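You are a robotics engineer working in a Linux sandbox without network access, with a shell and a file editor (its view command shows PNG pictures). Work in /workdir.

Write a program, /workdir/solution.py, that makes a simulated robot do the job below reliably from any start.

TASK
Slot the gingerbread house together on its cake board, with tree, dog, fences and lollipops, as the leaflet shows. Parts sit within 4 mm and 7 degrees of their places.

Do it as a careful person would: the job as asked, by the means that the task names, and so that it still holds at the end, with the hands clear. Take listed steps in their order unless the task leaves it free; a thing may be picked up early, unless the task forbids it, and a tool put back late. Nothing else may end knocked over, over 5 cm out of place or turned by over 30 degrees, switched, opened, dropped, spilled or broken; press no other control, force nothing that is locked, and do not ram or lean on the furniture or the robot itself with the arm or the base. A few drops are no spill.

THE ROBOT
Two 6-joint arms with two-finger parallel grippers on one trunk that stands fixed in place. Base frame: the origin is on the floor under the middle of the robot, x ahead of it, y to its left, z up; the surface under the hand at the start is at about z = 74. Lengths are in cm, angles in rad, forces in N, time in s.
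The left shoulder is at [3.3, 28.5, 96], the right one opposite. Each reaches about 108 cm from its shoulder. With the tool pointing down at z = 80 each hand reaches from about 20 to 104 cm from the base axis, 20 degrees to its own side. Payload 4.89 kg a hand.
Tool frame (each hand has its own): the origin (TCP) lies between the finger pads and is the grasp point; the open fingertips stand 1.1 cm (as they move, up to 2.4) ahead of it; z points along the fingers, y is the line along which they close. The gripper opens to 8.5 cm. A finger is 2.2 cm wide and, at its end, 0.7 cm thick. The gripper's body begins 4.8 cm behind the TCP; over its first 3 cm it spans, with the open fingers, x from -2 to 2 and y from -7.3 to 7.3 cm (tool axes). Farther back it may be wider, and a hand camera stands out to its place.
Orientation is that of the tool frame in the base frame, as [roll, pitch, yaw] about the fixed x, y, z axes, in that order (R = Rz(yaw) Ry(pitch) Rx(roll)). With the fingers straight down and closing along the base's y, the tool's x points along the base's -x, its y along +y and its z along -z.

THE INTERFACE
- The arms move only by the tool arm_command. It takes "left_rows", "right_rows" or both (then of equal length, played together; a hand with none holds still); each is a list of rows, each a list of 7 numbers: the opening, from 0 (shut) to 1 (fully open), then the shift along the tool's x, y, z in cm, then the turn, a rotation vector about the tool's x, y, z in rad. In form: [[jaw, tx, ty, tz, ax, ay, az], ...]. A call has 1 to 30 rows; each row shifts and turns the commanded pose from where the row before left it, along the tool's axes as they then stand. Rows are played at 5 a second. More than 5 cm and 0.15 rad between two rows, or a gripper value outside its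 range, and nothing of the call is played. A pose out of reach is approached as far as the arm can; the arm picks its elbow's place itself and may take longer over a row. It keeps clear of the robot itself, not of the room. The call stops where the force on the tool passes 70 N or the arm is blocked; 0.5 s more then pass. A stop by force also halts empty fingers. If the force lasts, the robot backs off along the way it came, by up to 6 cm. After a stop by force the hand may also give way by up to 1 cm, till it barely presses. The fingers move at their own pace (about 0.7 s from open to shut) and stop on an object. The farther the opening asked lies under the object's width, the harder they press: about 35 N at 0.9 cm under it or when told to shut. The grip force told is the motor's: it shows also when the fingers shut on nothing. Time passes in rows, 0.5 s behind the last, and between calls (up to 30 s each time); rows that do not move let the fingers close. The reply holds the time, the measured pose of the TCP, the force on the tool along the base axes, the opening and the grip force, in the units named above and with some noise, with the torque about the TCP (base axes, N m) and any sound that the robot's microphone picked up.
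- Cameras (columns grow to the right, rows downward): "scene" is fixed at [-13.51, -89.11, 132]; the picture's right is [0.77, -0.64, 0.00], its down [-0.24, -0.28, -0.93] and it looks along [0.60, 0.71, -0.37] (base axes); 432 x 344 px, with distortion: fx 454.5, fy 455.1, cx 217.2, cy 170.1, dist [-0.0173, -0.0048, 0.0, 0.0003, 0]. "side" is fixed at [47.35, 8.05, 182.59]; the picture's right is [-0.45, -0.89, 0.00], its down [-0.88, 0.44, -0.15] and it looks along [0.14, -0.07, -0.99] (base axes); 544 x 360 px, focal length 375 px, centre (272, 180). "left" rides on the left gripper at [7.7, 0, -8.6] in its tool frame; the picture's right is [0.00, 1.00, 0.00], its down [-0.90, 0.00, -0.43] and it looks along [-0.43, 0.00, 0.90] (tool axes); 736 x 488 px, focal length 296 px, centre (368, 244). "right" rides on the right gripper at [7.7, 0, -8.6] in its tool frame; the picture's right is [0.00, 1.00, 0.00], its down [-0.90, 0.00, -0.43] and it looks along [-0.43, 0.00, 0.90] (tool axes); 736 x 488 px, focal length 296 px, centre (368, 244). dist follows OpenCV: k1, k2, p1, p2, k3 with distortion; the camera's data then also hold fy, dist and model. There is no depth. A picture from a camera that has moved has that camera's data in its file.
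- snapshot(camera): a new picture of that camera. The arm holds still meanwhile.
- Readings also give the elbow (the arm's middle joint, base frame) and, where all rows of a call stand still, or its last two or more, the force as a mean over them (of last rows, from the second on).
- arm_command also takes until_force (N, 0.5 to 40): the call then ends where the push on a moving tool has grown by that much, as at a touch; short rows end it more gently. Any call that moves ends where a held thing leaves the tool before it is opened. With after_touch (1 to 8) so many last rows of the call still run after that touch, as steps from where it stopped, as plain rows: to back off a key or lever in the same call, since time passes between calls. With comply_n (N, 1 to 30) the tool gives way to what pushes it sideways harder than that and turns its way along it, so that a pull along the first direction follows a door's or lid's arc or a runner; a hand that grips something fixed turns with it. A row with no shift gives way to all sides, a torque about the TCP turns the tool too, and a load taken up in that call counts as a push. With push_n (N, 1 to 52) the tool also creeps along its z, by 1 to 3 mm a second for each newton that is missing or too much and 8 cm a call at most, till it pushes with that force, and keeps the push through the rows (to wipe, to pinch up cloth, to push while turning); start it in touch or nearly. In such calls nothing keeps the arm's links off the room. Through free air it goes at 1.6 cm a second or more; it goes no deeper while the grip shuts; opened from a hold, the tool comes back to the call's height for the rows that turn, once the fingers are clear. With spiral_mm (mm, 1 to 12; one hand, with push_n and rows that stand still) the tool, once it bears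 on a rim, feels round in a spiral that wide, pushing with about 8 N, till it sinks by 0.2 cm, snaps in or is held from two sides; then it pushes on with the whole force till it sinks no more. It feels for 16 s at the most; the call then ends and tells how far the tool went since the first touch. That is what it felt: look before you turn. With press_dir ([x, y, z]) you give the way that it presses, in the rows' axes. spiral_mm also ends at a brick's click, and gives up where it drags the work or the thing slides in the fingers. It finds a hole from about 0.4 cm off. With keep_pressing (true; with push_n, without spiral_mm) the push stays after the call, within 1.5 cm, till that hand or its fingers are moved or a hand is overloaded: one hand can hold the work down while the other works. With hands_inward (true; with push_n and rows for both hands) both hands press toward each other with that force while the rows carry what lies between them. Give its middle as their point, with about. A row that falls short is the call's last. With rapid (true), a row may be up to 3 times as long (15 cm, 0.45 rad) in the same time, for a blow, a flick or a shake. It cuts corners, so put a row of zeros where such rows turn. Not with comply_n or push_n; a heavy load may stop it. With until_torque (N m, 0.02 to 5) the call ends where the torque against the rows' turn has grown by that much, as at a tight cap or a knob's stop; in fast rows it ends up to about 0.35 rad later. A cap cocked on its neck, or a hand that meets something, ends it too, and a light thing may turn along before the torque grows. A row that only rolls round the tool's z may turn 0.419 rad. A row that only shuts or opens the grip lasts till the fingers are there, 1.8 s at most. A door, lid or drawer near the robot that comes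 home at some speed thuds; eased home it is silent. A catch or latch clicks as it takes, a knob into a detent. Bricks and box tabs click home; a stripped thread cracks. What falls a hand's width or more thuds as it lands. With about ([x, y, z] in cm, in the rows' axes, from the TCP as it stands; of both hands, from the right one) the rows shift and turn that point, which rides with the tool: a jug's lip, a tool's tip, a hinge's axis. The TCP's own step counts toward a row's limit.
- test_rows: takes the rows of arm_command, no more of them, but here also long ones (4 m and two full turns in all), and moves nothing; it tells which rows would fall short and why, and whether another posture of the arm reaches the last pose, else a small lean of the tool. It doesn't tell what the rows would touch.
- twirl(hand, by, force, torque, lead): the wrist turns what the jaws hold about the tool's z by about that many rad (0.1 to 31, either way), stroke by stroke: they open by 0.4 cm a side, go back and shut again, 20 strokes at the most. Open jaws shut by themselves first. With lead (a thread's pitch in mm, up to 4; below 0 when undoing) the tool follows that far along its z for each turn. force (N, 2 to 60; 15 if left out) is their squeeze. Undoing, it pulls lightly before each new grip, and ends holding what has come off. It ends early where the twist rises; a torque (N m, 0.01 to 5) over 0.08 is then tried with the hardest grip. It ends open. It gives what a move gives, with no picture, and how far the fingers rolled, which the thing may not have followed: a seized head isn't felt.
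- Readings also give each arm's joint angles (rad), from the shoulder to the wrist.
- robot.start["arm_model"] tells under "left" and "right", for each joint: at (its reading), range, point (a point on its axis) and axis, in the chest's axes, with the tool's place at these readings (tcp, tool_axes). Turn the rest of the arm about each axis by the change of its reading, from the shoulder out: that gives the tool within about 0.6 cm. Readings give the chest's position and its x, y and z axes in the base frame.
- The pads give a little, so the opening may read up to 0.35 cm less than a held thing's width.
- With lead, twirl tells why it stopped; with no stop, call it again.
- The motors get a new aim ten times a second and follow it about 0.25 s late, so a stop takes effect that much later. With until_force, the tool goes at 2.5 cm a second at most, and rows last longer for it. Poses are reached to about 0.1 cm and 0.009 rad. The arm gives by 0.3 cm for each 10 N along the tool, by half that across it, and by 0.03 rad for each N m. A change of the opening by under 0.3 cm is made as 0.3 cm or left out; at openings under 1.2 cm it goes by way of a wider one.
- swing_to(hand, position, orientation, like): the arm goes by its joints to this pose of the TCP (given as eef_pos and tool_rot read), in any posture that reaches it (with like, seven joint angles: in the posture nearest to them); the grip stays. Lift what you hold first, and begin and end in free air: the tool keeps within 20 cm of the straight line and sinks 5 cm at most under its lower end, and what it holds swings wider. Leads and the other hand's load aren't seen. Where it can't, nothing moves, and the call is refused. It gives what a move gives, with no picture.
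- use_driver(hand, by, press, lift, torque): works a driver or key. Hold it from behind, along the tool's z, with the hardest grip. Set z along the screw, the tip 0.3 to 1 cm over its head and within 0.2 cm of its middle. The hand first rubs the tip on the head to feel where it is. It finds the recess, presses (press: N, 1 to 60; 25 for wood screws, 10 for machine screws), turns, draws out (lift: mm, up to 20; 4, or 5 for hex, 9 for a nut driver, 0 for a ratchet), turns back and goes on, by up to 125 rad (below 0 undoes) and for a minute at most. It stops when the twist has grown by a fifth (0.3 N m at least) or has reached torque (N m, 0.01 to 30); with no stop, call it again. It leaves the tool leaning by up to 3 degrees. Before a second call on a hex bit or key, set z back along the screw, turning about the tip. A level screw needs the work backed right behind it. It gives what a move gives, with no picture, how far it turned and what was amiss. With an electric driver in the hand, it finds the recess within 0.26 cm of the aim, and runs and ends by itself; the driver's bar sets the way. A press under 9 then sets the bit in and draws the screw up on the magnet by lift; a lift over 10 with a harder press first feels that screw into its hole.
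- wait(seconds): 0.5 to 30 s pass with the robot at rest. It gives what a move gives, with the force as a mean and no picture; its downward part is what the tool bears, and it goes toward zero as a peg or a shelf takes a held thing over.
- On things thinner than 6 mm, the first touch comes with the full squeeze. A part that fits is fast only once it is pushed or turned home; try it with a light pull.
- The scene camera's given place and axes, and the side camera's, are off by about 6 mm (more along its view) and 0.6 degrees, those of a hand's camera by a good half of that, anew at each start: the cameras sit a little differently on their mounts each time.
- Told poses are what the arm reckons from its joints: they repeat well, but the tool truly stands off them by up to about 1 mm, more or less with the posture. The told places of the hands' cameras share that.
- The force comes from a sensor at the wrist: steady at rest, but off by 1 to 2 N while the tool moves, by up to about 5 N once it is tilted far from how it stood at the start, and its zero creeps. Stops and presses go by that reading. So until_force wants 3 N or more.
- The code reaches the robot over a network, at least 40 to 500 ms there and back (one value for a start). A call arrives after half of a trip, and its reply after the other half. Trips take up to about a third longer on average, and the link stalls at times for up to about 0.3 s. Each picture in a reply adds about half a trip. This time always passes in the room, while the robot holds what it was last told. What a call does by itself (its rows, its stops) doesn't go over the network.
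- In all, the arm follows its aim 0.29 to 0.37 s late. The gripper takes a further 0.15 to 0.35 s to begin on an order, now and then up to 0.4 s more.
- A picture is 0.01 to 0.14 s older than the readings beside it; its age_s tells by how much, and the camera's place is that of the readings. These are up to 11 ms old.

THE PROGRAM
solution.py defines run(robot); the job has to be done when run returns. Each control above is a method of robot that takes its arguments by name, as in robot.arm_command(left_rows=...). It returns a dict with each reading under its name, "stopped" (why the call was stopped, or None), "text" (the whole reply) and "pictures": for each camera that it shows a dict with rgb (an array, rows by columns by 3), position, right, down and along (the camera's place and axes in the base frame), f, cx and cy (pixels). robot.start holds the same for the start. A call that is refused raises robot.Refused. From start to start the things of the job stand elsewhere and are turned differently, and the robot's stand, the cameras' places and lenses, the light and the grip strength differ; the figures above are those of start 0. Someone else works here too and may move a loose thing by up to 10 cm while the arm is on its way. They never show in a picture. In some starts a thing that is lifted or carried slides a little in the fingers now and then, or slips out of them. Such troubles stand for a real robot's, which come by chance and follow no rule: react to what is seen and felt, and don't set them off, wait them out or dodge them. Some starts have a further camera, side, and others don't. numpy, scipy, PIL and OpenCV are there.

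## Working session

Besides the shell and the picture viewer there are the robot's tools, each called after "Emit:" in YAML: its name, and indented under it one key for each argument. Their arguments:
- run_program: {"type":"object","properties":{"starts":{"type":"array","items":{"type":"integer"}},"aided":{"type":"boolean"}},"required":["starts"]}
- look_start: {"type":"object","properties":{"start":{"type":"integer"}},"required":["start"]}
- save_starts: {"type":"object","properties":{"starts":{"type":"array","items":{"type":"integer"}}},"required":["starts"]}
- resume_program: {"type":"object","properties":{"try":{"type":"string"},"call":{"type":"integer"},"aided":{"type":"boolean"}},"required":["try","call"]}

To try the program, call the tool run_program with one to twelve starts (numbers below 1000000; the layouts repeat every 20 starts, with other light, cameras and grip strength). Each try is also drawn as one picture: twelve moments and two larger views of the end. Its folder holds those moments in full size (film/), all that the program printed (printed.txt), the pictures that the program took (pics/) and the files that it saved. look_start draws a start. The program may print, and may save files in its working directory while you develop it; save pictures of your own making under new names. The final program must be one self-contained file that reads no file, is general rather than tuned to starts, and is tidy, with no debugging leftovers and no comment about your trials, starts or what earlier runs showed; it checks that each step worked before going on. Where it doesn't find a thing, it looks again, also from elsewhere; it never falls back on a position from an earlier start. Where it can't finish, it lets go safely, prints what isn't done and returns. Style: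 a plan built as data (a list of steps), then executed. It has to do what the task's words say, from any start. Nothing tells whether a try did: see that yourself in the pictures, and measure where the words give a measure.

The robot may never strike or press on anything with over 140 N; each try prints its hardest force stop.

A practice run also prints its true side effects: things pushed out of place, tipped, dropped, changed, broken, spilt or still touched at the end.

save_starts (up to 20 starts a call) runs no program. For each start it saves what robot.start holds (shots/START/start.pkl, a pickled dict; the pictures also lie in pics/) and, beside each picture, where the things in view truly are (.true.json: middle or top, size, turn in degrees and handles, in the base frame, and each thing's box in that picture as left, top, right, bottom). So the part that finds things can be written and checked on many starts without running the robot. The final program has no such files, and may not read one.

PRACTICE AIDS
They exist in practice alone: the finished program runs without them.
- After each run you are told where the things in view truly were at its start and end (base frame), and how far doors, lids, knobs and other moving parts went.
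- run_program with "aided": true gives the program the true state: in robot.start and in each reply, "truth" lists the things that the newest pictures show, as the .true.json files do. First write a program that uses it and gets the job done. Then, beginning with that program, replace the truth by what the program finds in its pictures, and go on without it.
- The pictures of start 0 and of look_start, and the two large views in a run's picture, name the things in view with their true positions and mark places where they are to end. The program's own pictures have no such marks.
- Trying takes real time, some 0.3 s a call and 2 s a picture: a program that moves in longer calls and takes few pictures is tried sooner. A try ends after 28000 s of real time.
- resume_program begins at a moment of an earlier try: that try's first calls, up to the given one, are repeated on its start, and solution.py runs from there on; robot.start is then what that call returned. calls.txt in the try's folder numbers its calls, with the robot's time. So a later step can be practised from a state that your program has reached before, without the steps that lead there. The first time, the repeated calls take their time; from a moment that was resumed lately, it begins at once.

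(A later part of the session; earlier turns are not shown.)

```bash
cd /workdir && wc -l src/*.py && cat build.py && cat src/a_geometry.py src/b_models.py
```

```text
  278 src/a_geometry.py
  108 src/b_models.py
  363 src/c_vision.py
  352 src/d_motion.py
  137 src/e_kit.py
  321 src/f_scene.py
  166 src/g_planner.py
  230 src/h_builder.py
   41 src/i_plan.py
 1996 total
import glob,sys
def text(upto='z'):
    return ''.join(open(f).read() for f in sorted(glob.glob('/workdir/src/*.py')) if f.split('/')[-1][0]<=upto)
if __name__=='__main__':
    t=text()
    open('/workdir/lib.py','w').write(t)
    for extra in sys.argv[1:]: t+='\n\n'+open(extra).read()
    open('/workdir/solution.py','w').write(t)
"""Slots a gingerbread house together on its cake board with two arms.

Every thing on the table has a solid model.  The models are fitted to the edges
in the hand cameras' pictures, and the same models are used to choose grips and
paths that keep clear.  The job is the list PLAN at the end of the file.
Lengths are in cm, angles in rad; poses are 4 x 4 matrices.
"""
import contextlib
import functools
import itertools
from dataclasses import dataclass, replace

import cv2
import numpy as np
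from scipy.linalg import block_diag
from scipy.spatial.transform import Rotation

# ------------------------------------------------------------------ poses

DEG = np.pi / 180
X, Y, Z = np.eye(3)


def pose(rotation=None, position=(0, 0, 0)):
    result = np.eye(4)
    if rotation is not None:
        result[:3, :3] = rotation
    result[:3, 3] = position
    return result


def shift(*offset):
    return pose(None, offset[0] if len(offset) == 1 else offset)


def turn(vector):
    return pose(cv2.Rodrigues(np.asarray(vector, float))[0])


def inverse(a):
    return pose(a[:3, :3].T, -a[:3, :3].T @ a[:3, 3])


def carry(a, points):
    return np.asarray(points, float) @ a[:3, :3].T + a[:3, 3]


def rotation_vector(a):
    m = a[:3, :3]
    sine = np.array([m[2, 1] - m[1, 2], m[0, 2] - m[2, 0], m[1, 0] - m[0, 1]]) / 2
    cosine = (np.trace(m) - 1) / 2
    if cosine < -0.999:
        return cv2.Rodrigues(np.ascontiguousarray(m))[0].ravel()
    size = np.linalg.norm(sine)
    return sine if size < 1e-9 else sine / size * np.arctan2(size, cosine)


def from_step(step):
    """The pose for a shift and a rotation vector, given as six numbers."""
    return shift(step[:3]) @ turn(step[3:])


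def to_step(a):
    return np.r_[a[:3, 3], rotation_vector(a)]


def gap(a, b):
    """The distance and the angle between two poses."""
    step = to_step(inverse(a) @ b)
    return np.linalg.norm(step[:3]), np.linalg.norm(step[3:])


def between(a, b, share):
    return a @ from_step(share * to_step(inverse(a) @ b))


def about(point, vector):
    """A turn about an axis through the given point."""
    return shift(point) @ turn(vector) @ shift(-np.asarray(point, float))


def unit(vector):
    return vector / np.maximum(np.linalg.norm(vector, axis=-1, keepdims=True), 1e-12)


def axes(y, z, position=(0, 0, 0)):
    """The pose with this z axis and its y axis as near to y as can be."""
    z = unit(np.asarray(z, float))
    x = unit(np.cross(y, z))
    return pose(np.column_stack([x, np.cross(z, x), z]), position)


def turns(vectors):
    """The poses for many rotation vectors."""
    result = np.tile(np.eye(4), (len(vectors), 1, 1))
    result[:, :3, :3] = Rotation.from_rotvec(vectors).as_matrix()
    return result


def doubt(sizes, frame=np.eye(4)):
    """The weights for a pose that may be off by so much along and about the axes of a frame fixed to it."""
    back = frame[:3, :3].T
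    scaled = np.block([[back, back @ np.cross(frame[:3, 3], np.eye(3))], [0 * back, back]]) / np.c_[list(sizes)]
    return scaled.T @ scaled


# ----------------------------------------------------------------- solids

FLAT = np.eye(3)
UPRIGHT = np.column_stack([X, Z, -Y])
SIDEWAYS = np.column_stack([Y, Z, X])


def box(x0, x1, y0, y1):
    return [(x0, y0), (x1, y0), (x1, y1), (x0, y1)]


def centred(x, y, length, width):
    return box(x - length / 2, x + length / 2, y - width / 2, y + width / 2)


def circle(x, y, radius, corners=16):
    angles = np.arange(corners) * 2 * np.pi / corners
    radius *= 2 / (1 + np.cos(np.pi / corners))
    return list(zip(x + radius * np.cos(angles), y + radius * np.sin(angles)))


def mirrored(half):
    """The closed outline whose right half is given from the bottom up."""
    return list(half) + [(-x, y) for x, y in reversed(half) if x > 0]


def clipped(length, width, corner):
    x, y = length / 2, width / 2
    return mirrored([(x - corner, -y), (x, corner - y), (x, y - corner), (x - corner, y)])


class Prism:
    """An outline with holes, drawn out from low to high along the third of its axes."""

    def __init__(self, rings, low, high, tone=None, basis=FLAT, creases=False):
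        self.low, self.high, self.tone, self.basis, self.creases = low, high, tone, basis, creases
        self.rings = []
        for index, ring in enumerate(rings):
            ring = np.array(ring, float)
            area = np.sum(ring[:, 0] * np.roll(ring[:, 1], -1) - ring[:, 1] * np.roll(ring[:, 0], -1))
            self.rings.append(ring if (area > 0) == (index == 0) else ring[::-1])
        self.starts = np.vstack(self.rings)
        self.sides = np.vstack([np.roll(ring, -1, 0) - ring for ring in self.rings])
        self.least = np.r_[self.starts.min(0), low]
        self.most = np.r_[self.starts.max(0), high]

    def moved(self, offset):
        u, v, w = offset @ self.basis
        return Prism([ring + (u, v) for ring in self.rings], self.low + w, self.high + w, self.tone, self.basis)

    def _inside(self, points):
        u, v = points[:, :1] - self.starts[:, 0], points[:, 1:2] - self.starts[:, 1]
        du, dv = self.sides.T
        straddles = (v >= 0) != (v >= dv)
        return (straddles & ((u * dv - v * du) * dv < 0)).sum(1) % 2 == 1

    def distance(self, points, within):
        """Signed distance of the points; beyond `within` it is only a lower bound."""
        local = points @ self.basis
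        result = np.linalg.norm(np.maximum(np.maximum(self.least - local, local - self.most), 0), axis=1)
        near = np.flatnonzero(result < within)
        if len(near):
            local = local[near]
            offsets = local[:, None, :2] - self.starts
            share = np.clip((offsets * self.sides).sum(2) / (self.sides ** 2).sum(1), 0, 1)
            across = np.sqrt(((offsets - share[..., None] * self.sides) ** 2).sum(2).min(1))
            across[self._inside(local)] *= -1
            along = np.maximum(self.low - local[:, 2], local[:, 2] - self.high)
            result[near] = (np.hypot(np.maximum(across, 0), np.maximum(along, 0))
                            + np.minimum(np.maximum(across, along), 0))
        return result

    def first_hit(self, origin, rays):
        """How many of its own lengths each ray runs before it meets the prism."""
        origin, rays = origin @ self.basis, rays @ self.basis
        rays = np.where(np.abs(rays) < 1e-9, 1e-9, rays)
        a, b = (self.least - 1e-4 - origin) / rays, (self.most + 1e-4 - origin) / rays
        enter, leave = np.maximum(np.minimum(a, b).max(1), 0), np.maximum(a, b).min(1)
        result = np.full(len(rays), np.inf)
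        near = np.flatnonzero(enter < leave)
        if len(near):
            rays, enter, leave = rays[near], enter[near], leave[near]
            offsets = self.starts - origin[:2]
            cross = rays[:, :1] * self.sides[:, 1] - rays[:, 1:2] * self.sides[:, 0]
            cross = np.where(np.abs(cross) < 1e-12, 1e-12, cross)
            run = (offsets[:, 0] * self.sides[:, 1] - offsets[:, 1] * self.sides[:, 0]) / cross
            share = (offsets[:, 0] * rays[:, 1:2] - offsets[:, 1] * rays[:, :1]) / cross
            meets = (share >= 0) & (share <= 1) & (run >= enter[:, None]) & (run <= leave[:, None])
            result[near] = np.where(self._inside(origin + rays * enter[:, None]), enter,
                                    np.where(meets, run, np.inf).min(1))
        return result

    def edges(self, spacing):
        """Rows of point, tangent, the normals of both faces there, and whether it is a top edge."""
        rows = []
        for ring in self.rings:
            sides = np.c_[np.roll(ring, -1, 0) - ring, np.zeros(len(ring))]
            normals = unit(np.cross(sides, Z))
            for corner, side, normal, before in zip(ring, sides, normals, np.roll(normals, 1, 0)):
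                count = max(1, round(np.linalg.norm(side) / spacing))
                for share in (np.arange(count) + 0.5) / count:
                    for level, cap in ((self.low, -Z), (self.high, Z)):
                        rows.append(np.r_[np.r_[corner, level] + share * side, unit(side), cap, normal,
                                          self.creases and cap[2] > 0])
                if np.cross(before, normal)[2] > 0:
                    count = max(3, round((self.high - self.low) / spacing))
                    for share in (np.arange(count) + 1) / (count + 1):
                        rows.append(np.r_[corner, self.low + share * (self.high - self.low), Z, before, normal, 0])
        rows = np.array(rows)
        rows[:, :12] = (rows[:, :12].reshape(-1, 3) @ self.basis.T).reshape(-1, 12)
        return rows

    def filling(self):
        """Points spread through the prism, or over its top if that has creases."""
        points = np.random.default_rng(0).uniform(self.least, self.most, (400, 3))
        points[:, 2] = self.high if self.creases else points[:, 2]
        return points[self._inside(points)][:150 if self.creases else 70] @ self.basis.T

    def seen_area(self, directions):
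        """About how large the prism looks along these unit vectors."""
        face = abs(np.sum(self.starts[:, 0] * self.sides[:, 1] - self.starts[:, 1] * self.sides[:, 0])) / 2
        side = 0 if self.creases else np.sqrt(face) * (self.high - self.low)
        cosine = np.abs(directions @ self.basis[:, 2]).clip(0, 1)
        return face * cosine + side * np.sqrt(1 - cosine ** 2)


class Solid:
    """A union of prisms.  Those with a tone are looked for in pictures."""

    def __init__(self, prisms, spacing=0.35):
        self.prisms = prisms
        self.shown = [prism for prism in prisms if prism.tone]
        parts = [prism.edges(spacing) for prism in prisms]
        rows = np.vstack(parts)
        tones = np.concatenate([[prism.tone or ""] * len(part) for prism, part in zip(prisms, parts)])
        self.outline = rows[:, :3]
        self.middle = (self.outline.min(0) + self.outline.max(0)) / 2
        self.radius = np.linalg.norm(self.outline - self.middle, axis=1).max()
        self.edges, self.tones = rows[tones != ""], tones[tones != ""]
        _, spread = np.unique(np.floor(self.outline / 0.6), axis=0, return_index=True)
        self.skin = self.outline[spread]

    def distance(self, points, within=3.0):
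        return np.min([prism.distance(points, within) for prism in self.prisms], 0)


@dataclass(eq=False)
class Body:
    """A solid somewhere: in the base frame, or in the tool frame of the hand that holds it."""
    solid: Solid
    pose: np.ndarray
    name: str = ""
    hand: str = None

    @property
    def middle(self):
        return carry(self.pose, self.solid.middle)

    def level_doubt(self, *sizes):
        """The doubt along and about the base's axes, at the body's middle."""
        return doubt(sizes, inverse(self.pose) @ shift(self.middle))


def clearance(first, first_pose, second, second_pose, within=3.0):
    """The gap between two solids, told exactly up to `within`; below zero they overlap."""
    relative = inverse(second_pose) @ first_pose
    apart = np.linalg.norm(carry(relative, first.middle) - second.middle) - first.radius - second.radius
    if apart > within:
        return within
    return min(within, second.distance(carry(relative, first.skin), within).min(),
               first.distance(carry(inverse(relative), second.skin), within).min())


# ------------------------------------------------- the kit and the gripper

TABLE = 74.0
THICK = 0.7
SLOT_DEPTH = 1.4
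BOARD_TOP = 2.6
RACK_TOP = 2.0
RACK_DEPTH = 1.5
PITCH = 35 * DEG


def plate(*rings, tone="biscuit"):
    """A biscuit standing on the middle of its lower edge, its faces toward +y and -y."""
    return Solid([Prism(rings, -THICK / 2, THICK / 2, tone, UPRIGHT)], 0.3)


GABLE = plate(mirrored([(7.0, 0), (7.2, 0.3), (7.2, 8.16), (6.2, 8.86), (6.0, 8.4), (6.0, 5.0), (5.2, 5.0),
                        (5.2, 9.1), (5.05, 9.66), (4.1, 10.33), (4.58, 11.05), (4.56, 11.45), (4.02, 11.83),
                        (3.65, 11.72), (3.12, 11.02), (0, 13.2)]))
WALL = plate(mirrored([(0, 0), (3.4, 0), (3.6, 0.5), (3.6, 3.5), (4.4, 3.5), (4.4, 0.5), (4.6, 0), (5.7, 0),
                       (5.7, 7.0)]))
FORKED_HALF = plate(mirrored([(3.0, 0), (3.2, 0.3), (3.2, 2.2), (2.1, 4.0), (2.65, 4.0), (1.45, 6.4), (1.95, 6.4),
                              (1.0, 8.4), (0.6, 8.4), (0.4, 7.9), (0.4, 5.2)]), tone="fir")
POINTED_HALF = plate(mirrored([(0, 3.8), (0.4, 3.8), (0.4, 0.5), (0.6, 0), (3.2, 0), (3.2, 0.7), (2.1, 2.5),
                               (2.65, 2.5), (1.45, 4.9), (1.95, 4.9), (0.75, 7.0), (1.2, 7.0), (0, 9.4)]), tone="fir")
DOG = plate([(-2.6, 0), (2.6, 0), (2.8, 0.3), (2.8, 1.6), (2.0, 1.6), (2.1, 3.8), (3.0, 5.1), (2.6, 5.3), (1.7, 4.4),
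             (-0.8, 4.4), (-0.95, 5.6), (-1.3, 6.7), (-1.9, 6.0), (-3.4, 5.3), (-3.3, 4.6), (-2.2, 4.4), (-2.0, 1.6),
             (-2.8, 1.6), (-2.8, 0.3)], box(-1.1, 1.1, 1.6, 2.8))
FENCE = plate(mirrored([(2.6, 0), (2.8, 0.3), (2.8, 3.6), (1.93, 4.5), (0.96, 3.6), (0, 4.5)]))
ROOF = Solid([Prism([clipped(8.6, 12.8, 0.15), centred(0, 4, 1.3, 1.0), centred(0, -4, 1.3, 1.0)],
                    0, THICK, "biscuit"),
              Prism([circle(0, 0, 1.0)], THICK, 1.9), Prism([circle(0, 0, 0.7)], 1.9, 2.6)], 0.4)
STICK = Solid([Prism([circle(0, 0, 0.7)], -5.5, 5.5, "mint", UPRIGHT)])
LOLLIPOP_HEAD = 5.9


def lollipop(tone):
    """A lollipop standing on its tip, its faces toward +y and -y."""
    return Solid([Prism([circle(0, LOLLIPOP_HEAD, 1.5, 32)], -0.5, 0.5, tone, UPRIGHT),
                  Prism([circle(0, 0, 0.3)], 0.1, 4.45, "white")], 0.25)


HOUSE_X, FRONT_Y, BACK_Y = 6.0, -1.2, 6.8
BOARD_SLOTS = [(HOUSE_X, FRONT_Y, 14.5), (HOUSE_X, BACK_Y, 14.5), (-10.5, 5.2, 6.5), (-7.5, -2.2, 5.7),
               (-11.8, -8.2, 5.7), (-5.0, -8.2, 5.7)]
BOARD_HOLES = [(1.6, -7.8), (10.4, -7.8)]
BOARD_SWEETS = [(HOUSE_X, -4.4), (HOUSE_X, -6.8), (HOUSE_X, -9.2)]
BOARD = Solid([Prism([clipped(32, 21, 0.3)] + [centred(x, y, length, 0.75) for x, y, length in BOARD_SLOTS]
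                     + [circle(x, y, 0.35, 12) for x, y in BOARD_HOLES], -SLOT_DEPTH, 0, "white", creases=True),
               Prism([clipped(32.6, 21.6, 0.3)], -BOARD_TOP, -SLOT_DEPTH)]
              + [Prism([circle(x, y, 0.9, 8)], 0, 0.2) for x, y in BOARD_SWEETS], 0.5)


def rack(rows, holes=()):
    rings = [centred(0, 0, 17, 20)] + [centred(0, y, 15.1, 0.82) for y in rows] + [circle(*h, 0.35, 12) for h in holes]
    return Solid([Prism(rings, -RACK_DEPTH, 0, "wood", creases=True),
                  Prism([centred(0, 0, 17, 20)], -RACK_TOP, -RACK_DEPTH)], 0.6)


HOUSE_ROWS, GARDEN_ROWS = (-7.5, -2.5, 2.5, 7.5), (-8.0, -4.0, 0.0, 4.0)
HOUSE_RACK = rack(HOUSE_ROWS)
GARDEN_RACK = rack(GARDEN_ROWS, [(-4, 8), (4, 8)])

LEAFLET = Solid([Prism([[(0, 0), (19.3, 0), (16.0, 26.5), (14.5, 26.5)]], -21, 21, None, UPRIGHT)], 0.7)
SHEET = Solid([Prism([box(0, 18, -21, 21)], -0.1, 0, "paper", turn(-61.3 * DEG * Y)[:3, :3])], 1.0)

FULL_OPENING = 8.5


def fingertip(opening):
    """How far the fingertips stand ahead of the TCP."""
    return np.sqrt(33.05 - (opening / 2 - 0.55) ** 2) - 3.33


def link(a, b, radius):
    a, b = np.array(a), np.array(b)
    along = unit(b - a) * radius
    across = np.array([-along[1], along[0]])
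    return [a - along / 2 + across, a - along, a - along / 2 - across,
            b + along / 2 - across, b + along, b + along / 2 + across]


@functools.lru_cache(None)
def _gripper(opening, margin):
    y, tip = opening / 2, fingertip(opening)
    pivot, outer = np.array([y + 0.77, tip - 4.45]), np.array([y + 2.57, tip - 5.1])
    swing = np.arctan2(3.7, 4.4) - np.arctan2(pivot[0] - 1.32, pivot[1] + 7.76)
    knee = np.array([3.06, -8.36]) + 3.17 * np.array([np.cos(swing - 0.12), np.sin(swing - 0.12)])
    finger = [(box(y, y + 0.7 + margin, tip - 3.8, tip + margin), 1.1),
              ([(y + 0.6, tip - 0.6), (y + 1.1 + margin, tip - 0.6), (y + 1.5 + margin, tip - 1.3),
                (y + 1.6 + margin, tip - 3.6), (y + 3.0 + margin, tip - 4.7), (y + 0.6, tip - 5.0)], 0.75),
              (link(pivot, (1.32, -7.76), 0.65 + margin), 1.95),
              (link(outer, knee, 0.6 + margin), 1.35),
              (link(knee, (3.06, -8.36), 0.65 + margin), 0.9)]
    prisms = [Prism([np.array(ring) * (side, 1)], -half - margin, half + margin, None, SIDEWAYS)
              for ring, half in finger for side in (1, -1)]
    prisms += [Prism([centred(0, 0, 6.0 + 2 * margin, 7.5)], -9.5, -6.5 + margin),
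               Prism([circle(0, 0, 3.9, 12)], -20, -9.5)]
    if not margin:
        prisms += [Prism([box(6.3, 10.6, -2.2, 2.2)], -12.6, -7.9), Prism([box(3, 7, -1, 1)], -13.5, -10.5)]
    return Solid(prisms, 0.8)


def gripper(opening, margin=0.0):
    """The gripper in its tool frame; with a margin it is widened and lacks its camera."""
    return _gripper(round(float(np.clip(opening, 0, FULL_OPENING)) * 5) / 5, margin)
```

```bash
cd /workdir && cat src/c_vision.py
```

```text
# --------------------------------------------------------------- pictures

# For each tone, boxes of hue (degrees), saturation and brightness as a multiple of the table's.
WHITE = ((-99, 399), (-1, 0.11), (0.85, 9))
TONES = {
    "biscuit": [((14, 31), (0.15, 2), (0.1, 9))],
    "wood": [((31, 64), (0.27, 0.64), (0.35, 9))],
    "fir": [((76, 140), (0.30, 2), (0.1, 1.6))],
    "white": [WHITE],
    "red": [((-30, 13), (0.22, 2), (0.2, 9))],
    "yellow": [((41, 66), (0.36, 2), (0.5, 9))],
    "mint": [WHITE, ((-30, 16), (0.05, 2), (0.3, 9))],
    "paper": [((-99, 399), (-1, 0.10), (0.6, 9)), ((0, 80), (-1, 0.16), (0.8, 9))],
    "table": [((92, 155), (0.11, 0.29), (0.25, 1.7))],
}
SOFTNESS = np.float32([2.5, 0.035, 0.15])
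TABLE_COLOUR = np.float32([0.866, 1.07, 0.882])
CONTRASTS = np.float32([[1, 0, 0.12], [-1, -0.7, 0.22], [0, 0.7, 0.06]])
GAMMA = 2.2


def shades(colours):
    """Hue, saturation and brightness of balanced colours."""
    result = cv2.cvtColor(np.float32(colours).reshape(1, -1, 3), cv2.COLOR_RGB2HSV).reshape(colours.shape)
    result[..., 0] = (result[..., 0] + 60) % 360 - 60
    return result


def likeness(shade, tone):
    """How well shades match a tone, from 0 to 1."""
    within = [(np.minimum(shade - low, high - shade) / SOFTNESS).min(-1)
              for low, high in np.float32(TONES[tone]).transpose(0, 2, 1)]
    return np.clip(0.5 + np.max(within, 0) / 2, 0, 1)


@dataclass(eq=False)
class Mount:
    """Where a camera sits in its tool frame, by how much that may be off, and its colour gains."""
    pose: np.ndarray
    margin: float = 0.9
    gains: np.ndarray = None

    def balance(self, pictures):
        """Sets the gains so that the green table in these pictures gets its own colour."""
        colours = np.vstack([np.float32(rgb[::4, ::4]).reshape(-1, 3) for rgb in pictures])
        hue, saturation, brightness = shades(colours).T
        green = (np.abs(hue - 125) < 45) & (np.abs(saturation - 0.2) < 0.1) & (brightness > 60)
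        self.gains = TABLE_COLOUR / (np.median(colours[green], 0) if green.any() else 130 * TABLE_COLOUR)


class View:
    """One picture of a hand camera, with the state of both hands at that moment."""

    def __init__(self, hand, picture, tools, openings, mount):
        self.hand, self.tools, self.openings, self.mount = hand, tools, openings, mount
        self.focal, self.centre = picture["f"], np.array([picture["cx"], picture["cy"]]) - 0.5
        self.rgb = np.asarray(picture["rgb"])
        self.size = np.array(self.rgb.shape[1::-1])
        self.error = np.eye(4)

    def light(self):
        """The picture in linear light, balanced and a little smoothed."""
        return cv2.GaussianBlur(np.float32((self.rgb + 1.0) * self.mount.gains) ** GAMMA, (0, 0), 0.6)

    def shade(self):
        return shades(self.light ** (1 / GAMMA))

    @property
    def camera(self):
        return self.tools[self.hand] @ self.error @ self.mount.pose

    def where(self, body):
        """The body's pose in the base frame when the picture was taken."""
        if body.hand is None:
            return body.pose
        return self.tools[body.hand] @ (self.error if body.hand == self.hand else np.eye(4)) @ body.pose

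    def pixels(self, seen):
        """Pixels of points that are given in the camera's frame."""
        return seen[..., :2] / np.maximum(seen[..., 2:], 1e-3) * self.focal + self.centre

    def project(self, points):
        return self.pixels(carry(inverse(self.camera), points))

    def rays(self, pixels):
        flat = (np.asarray(pixels, float) - self.centre) / self.focal
        return np.concatenate([flat, np.ones_like(flat[..., :1])], -1) @ self.camera[:3, :3].T

    def on_level(self, pixels, height):
        rays, eye = self.rays(pixels), self.camera[:3, 3]
        return eye + rays * (height - eye[2]) / np.minimum(rays[..., 2:], -1e-3)

    def framed(self, pixels, border=3):
        return ((pixels > border) & (pixels < self.size - 1 - border)).all(-1)

    def grippers(self):
        return [Body(gripper(self.openings[hand], self.mount.margin if hand == self.hand else 0.25), np.eye(4),
                     hand=hand) for hand in self.tools]

    def cast(self, rays, bodies):
        """For each ray from the camera, its run to the first body that it meets and the tone there."""
        run, tones = np.full(len(rays), np.inf), np.full(len(rays), "table", "U8")
        directions = unit(rays)
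        for body in bodies:
            into = inverse(self.where(body))
            eye, local = carry(into, self.camera[:3, 3]), rays @ into[:3, :3].T
            ahead = body.solid.middle - eye
            beside = ahead @ ahead - np.maximum(directions @ into[:3, :3].T @ ahead, 0) ** 2
            near = np.flatnonzero(beside < body.solid.radius ** 2 + 0.5)
            for prism in body.solid.prisms if len(near) else ():
                hits = prism.first_hit(eye, local[near])
                closer = hits < run[near]
                run[near[closer]], tones[near[closer]] = hits[closer], prism.tone or ""
        return run, tones


def sample(image, pixels, border=cv2.BORDER_REPLICATE):
    return cv2.remap(image, pixels.astype(np.float32), None, cv2.INTER_LINEAR, borderMode=border)


def visible_edges(view, body, others):
    """Indices of the body's edge points that the view should show against another tone."""
    solid = body.solid
    into_camera = inverse(view.camera) @ view.where(body)
    points, first, second = solid.edges[:, :3], solid.edges[:, 6:9], solid.edges[:, 9:12]
    to_eye = unit(inverse(into_camera)[:3, 3] - points)
    a, b = (first * to_eye).sum(1), (second * to_eye).sum(1)
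    crease = solid.edges[:, 12] > 0
    seen = carry(into_camera, points)
    index = np.flatnonzero(np.where(crease, a > 0.15, (a > 0) != (b > 0)) & (seen[:, 2] > 2)
                           & view.framed(view.pixels(seen), 5))
    if not len(index):
        return index
    blockers = [other for other in others if other is not body] + view.grippers()
    pixels, normals, lengths = edge_pixels(view, body, index)
    depth = seen[index, 2]
    lifted = carry(view.where(body), points[index] + 0.04 * (first[index] + second[index]))
    own_run, _ = view.cast(lifted - view.camera[:3, 3], [body])
    run, tones = view.cast(view.rays(np.vstack([pixels - 2 * normals, pixels + 2.5 * normals])), blockers)
    behind_run, behind = view.cast(view.rays(pixels + 2.5 * normals), [body])
    (inner_run, outer_run), outer = run.reshape(2, -1), tones[len(index):]
    outer = np.where(behind_run < outer_run, behind, outer)
    clear = (own_run > 1) & (np.minimum(inner_run, outer_run) > depth - 0.25) & (lengths > 0.25)
    return index[clear & (crease[index] | (outer != solid.tones[index]))]


def edge_pixels(view, body, index):
    """Pixels of edge points, the outward normals there and how much the edges are foreshortened."""
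    edges = body.solid.edges[index]
    into_camera = inverse(view.camera) @ view.where(body)
    seen = carry(into_camera, edges[:, :3])
    pixels = view.pixels(seen)
    along = view.pixels(carry(into_camera, edges[:, :3] + 0.01 * edges[:, 3:6])) - pixels
    outward = edges[:, 9:12] + edges[:, 6:9] * (edges[:, 12:] == 0)
    out = view.pixels(carry(into_camera, edges[:, :3] + 0.01 * outward)) - pixels
    normals = unit(along[:, ::-1] * (1, -1))
    normals *= np.where((normals * out).sum(1) < 0, -1, 1)[:, None]
    return pixels, normals, np.linalg.norm(along, axis=1) * seen[:, 2] / (0.01 * view.focal)


def find_edges(view, pixels, normals, tones, creases, reach):
    """Searches along the normals for where each tone ends.  Returns the offsets and their strengths."""
    offsets = np.arange(-reach - 3, reach + 3.01, 0.5)
    light = sample(view.light, pixels[:, None] + offsets[:, None] * normals[:, None])
    colours = light ** (1 / GAMMA)
    inner = shades((colours[:, :-12] + 2 * colours[:, 2:-10]) / 3)
    outer = shades((colours[:, 12:] + 2 * colours[:, 10:-2]) / 3)
    change = np.log((colours[:, 3:-9] + 0.03) / (colours[:, 9:-3] + 0.03)) @ CONTRASTS
    strength = np.linalg.norm(change, axis=2)
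    score = np.tanh(strength / 0.25)
    for tone in np.unique(tones):
        rows = tones == tone
        darker = np.clip(np.log(inner[rows, :, 2] / outer[rows, :, 2]) / 0.25, 0, 1)
        score[rows] *= likeness(inner[rows], tone)
        score[rows] *= np.maximum(1 - likeness(outer[rows], tone), darker * creases[rows, None])
    best = np.argmax(score * (1 + 0.3 * strength.clip(0, 1)) * (1 - 0.4 * (offsets[6:-6] / reach) ** 2), 1)
    rows = np.arange(len(pixels))
    centre = best + 6
    direction = light[rows, centre - 4] - light[rows, centre + 4]
    window = light[rows[:, None], centre[:, None] + np.arange(-6, 7)]
    profile = (window * direction[:, None]).sum(2)
    slope = np.maximum(profile[:, :-2] - profile[:, 2:], 0)
    peak = np.argmax(slope[:, 2:-2], 1) + 2
    slope = np.maximum(slope - 0.4 * slope[rows, peak][:, None], 0) * (np.abs(np.arange(11) - peak[:, None]) <= 3)
    middle = (slope * (np.arange(11) - 5)).sum(1) / np.maximum(slope.sum(1), 1e-9)
    return offsets[centre] + middle / 2, score[rows, best]


@dataclass
class Match:
    """How many of a body's edge points should show, and how many of them were found in place."""
    expected: int = 0
    found: int = 0

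    @property
    def share(self):
        return self.found / max(self.expected, 1)


def fit(views, free, others=(), reaches=(8, 4, 2), loose_views=None, mounts=None):
    """Moves bodies until their edges lie on those in the pictures.

    `free` maps each body to the doubt of its pose, `loose_views` does so for the
    hands' poses in the views and `mounts` for the cameras in the hands.  Returns
    a Match for each body.
    """
    unknowns = ([(body, "pose", weights) for body, weights in free.items()]
                + [(view, "error", weights) for view, weights in (loose_views or {}).items()]
                + [(mount, "pose", weights) for mount, weights in (mounts or {}).items()])
    columns = {id(owner): slice(6 * k, 6 * k + 6) for k, (owner, _, _) in enumerate(unknowns)}
    first = [getattr(owner, name) for owner, name, _ in unknowns]
    prior = block_diag(*[weights for _, _, weights in unknowns])
    bodies = list(free) + [body for body in others if body not in free]
    matches = {}
    for reach in reaches:
        found = []
        matches = {body: Match() for body in free}
        for view, body in itertools.product(views, free):
            index = visible_edges(view, body, bodies)
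            if len(index):
                pixels, normals, _ = edge_pixels(view, body, index)
                offsets, scores = find_edges(view, pixels, normals, body.solid.tones[index],
                                             body.solid.edges[index, 12] > 0, reach)
                good = scores > 0.2
                matches[body].expected += len(index)
                found.append((view, body, body.solid.edges[index[good], :3],
                              (pixels + offsets[:, None] * normals)[good], normals[good], scores[good]))
        for scale in (reach, reach / 2, max(reach / 4, 0.5), max(reach / 4, 0.5)):
            matrix = prior.copy()
            vector = -prior @ np.concatenate([to_step(inverse(start) @ getattr(owner, name))
                                              for start, (owner, name, _) in zip(first, unknowns)])
            for match in matches.values():
                match.found = 0
            for view, body, points, targets, normals, scores in found:
                residuals, jacobian = _linearise(view, body, points, targets, normals, columns, len(prior))
                weights = scores / (1 + (residuals / scale) ** 2) ** 2
                matrix += jacobian.T @ (jacobian * weights[:, None])
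                vector -= jacobian.T @ (residuals * weights)
                matches[body].found += int((np.abs(residuals) < 1.2).sum())
            step = np.linalg.solve(matrix, vector)
            for owner, name, _ in unknowns:
                setattr(owner, name, getattr(owner, name) @ from_step(step[columns[id(owner)]]))
    return matches


def _linearise(view, body, points, targets, normals, columns, count):
    into_camera = inverse(view.camera) @ view.where(body)
    seen = carry(into_camera, points)
    residuals = ((view.pixels(seen) - targets) * normals).sum(1)
    slope = np.c_[normals, -(normals * seen[:, :2]).sum(1) / seen[:, 2]] * view.focal / seen[:, 2:]
    jacobian = np.zeros((len(points), count))

    def enter(owner, frame, sign):
        if id(owner) in columns:
            local = slope @ frame[:3, :3]
            jacobian[:, columns[id(owner)]] = sign * np.c_[local, np.cross(carry(inverse(frame), seen), local)]

    enter(body, into_camera, 1)
    enter(view.mount, np.eye(4), -1)
    if body.hand != view.hand:
        enter(view, inverse(view.mount.pose), -1)
    return residuals, jacobian


class Clues:
    """What a view shows of some tones beyond what the known bodies and the table account for."""
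    STEP = 4

    def __init__(self, view, known, tones):
        self.view, self.into = view, inverse(view.camera)
        columns, rows = view.size // self.STEP
        grid = np.stack(np.meshgrid(np.arange(columns), np.arange(rows)), -1).reshape(-1, 2)
        run, expected = view.cast(view.rays((grid + 0.5) * self.STEP - 0.5), list(known) + view.grippers())
        self.depth = np.float32(np.minimum(run, 999).reshape(rows, columns))
        shade = cv2.resize(view.shade, None, fx=0.5, fy=0.5, interpolation=cv2.INTER_NEAREST_EXACT)

        def region(tone, growth=1):
            mask = cv2.dilate(np.uint8(expected == tone).reshape(rows, columns), np.ones((growth, growth)))
            return cv2.resize(mask, shade.shape[1::-1], interpolation=cv2.INTER_NEAREST)

        usual = sum(region(tone) * likeness(shade, tone) for tone in np.unique(expected) if tone)
        self.maps = {tone: np.float32((likeness(shade, tone) - usual) * (1 - (region(tone, 3) | region("", 3))))
                     for tone in tones}

    def at(self, points, tone):
        """For rows of points, from 1 where the tone shows there to -1 where the view passes through."""
        seen = carry(self.into, points)
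        pixels = self.view.pixels(seen)
        in_front = sample(self.depth, (pixels + 0.5) / self.STEP - 0.5) > seen[..., 2] - 1
        return sample(self.maps[tone], (pixels - 1) / 2, cv2.BORDER_CONSTANT) * in_front


def support(clues, solid, poses):
    """The area that the solid accounts for in a mean view, at each of these poses."""
    total = np.zeros(len(poses))
    for prism in solid.shown:
        points = prism.filling @ poses[:, :3, :3].transpose(0, 2, 1) + poses[:, None, :3, 3]
        for clue in clues:
            directions = np.einsum("ni,nij->nj", unit(points[:, 0] - clue.view.camera[:3, 3]), poses[:, :3, :3])
            total += prism.seen_area(directions) * clue.at(points, prism.tone).mean(1)
    return total / len(clues)


def arranged(solid, rotations, middles):
    """Poses with these rotations that have the solid's middle at these points, or clear of the table."""
    poses = rotations.copy()
    poses[:, :3, 3] = middles - poses[:, :3, :3] @ solid.middle
    poses[:, 2, 3] = np.maximum(poses[:, 2, 3], TABLE - (poses[:, 2, :3] @ solid.skin.T).min(1))
    return poses


def polish(clues, solid, start, spread):
    """Searches about a pose, so far along and about the base's axes, for the one with the most support."""
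    random, best, area = np.random.default_rng(0), start, 0
    for scale in (1, 1, 0.6, 0.4, 0.25, 0.15):
        steps = random.normal(size=(120, 6)) * spread * scale
        steps[0] = 0
        poses = arranged(solid, turns(steps[:, 3:]) @ best, carry(best, solid.middle) + steps[:, :3])
        areas = support(clues, solid, poses)
        best, area = poses[areas.argmax()], areas.max()
    return area, best


YAWS = turns(np.arange(36)[:, None] * 10 * DEG * Z)
ANY_TURN = np.concatenate([YAWS @ turn(angle * DEG * axis) for angle, axis in ((0, X), (90, X), (-90, X), (90, Y))]
                          + [turns(Rotation.random(1200, 0).as_rotvec())])
CELL = 0.6
GRID = np.stack(np.meshgrid(np.arange(20, 135, CELL), np.arange(-70, 70, CELL), [TABLE], indexing="ij"), -1)[:, :, 0]


def table_outline(views):
    """The corners of the table's top, as far as the views show it."""
    bare = [sample(likeness(view.shade, "table"), view.project(GRID), cv2.BORDER_CONSTANT) > 0.6 for view in views]
    _, labels, sizes, _ = cv2.connectedComponentsWithStats(cv2.erode(np.uint8(np.any(bare, 0)), np.ones((3, 3))))
    large = 1 + np.flatnonzero(sizes[1:, cv2.CC_STAT_AREA] > 400)
    return cv2.convexHull(np.float32(GRID[np.isin(labels, large), :2])) if len(large) else None


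def search(clues, solid, table, level=False):
    """The likeliest poses of a solid over the table, best first; a level one stands upright on the table."""
    prism, random = solid.shown[0], np.random.default_rng(0)
    heights = [prism.filling[:, 2].mean() - solid.skin[:, 2].min()] if level else [0.6, 1.6, 2.8, 4.2, 6, 9, 13]
    size = np.sqrt(prism.seen_area(np.eye(3)).max())
    top = cv2.fillConvexPoly(np.zeros(GRID.shape[:2]), np.int32((table - GRID[0, 0, :2])[..., ::-1] / CELL), 1)
    votes = np.array([cv2.GaussianBlur(np.mean([clue.at(GRID + height * Z, prism.tone) for clue in clues], 0).clip(0, 1)
                                       * top, (0, 0), size / CELL / 3) for height in heights])
    rotations = np.tile(YAWS, (20, 1, 1)) if level else ANY_TURN
    reach = 0.1 * size + 0.3
    spread = np.array((reach, reach, 0, 0, 0, 0.08) if level else (reach, reach, 0.5, 0.12, 0.12, 0.12))
    found = []
    while len(found) < 12 and votes.max() > 0.03:
        layer, row, column = np.unravel_index(votes.argmax(), votes.shape)
        votes[:, np.linalg.norm(GRID - GRID[row, column], axis=2) < 0.8 * size + 1] = 0
        middles = (GRID[row, column] + heights[layer] * Z + rotations[:, :3, :3] @ (solid.middle - prism.filling.mean(0))
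                   + level * random.normal(size=(len(rotations), 3)) * spread[:3])
        poses = arranged(solid, rotations, middles * (1, 1, not level))
        found += [polish(clues, solid, poses[index], spread) for index in np.argsort(-support(clues, solid, poses))[:4]]
    found.sort(key=lambda item: -item[0])
    return [place for area, place in found[:6] if area > 0.5 * abs(found[0][0])]
```

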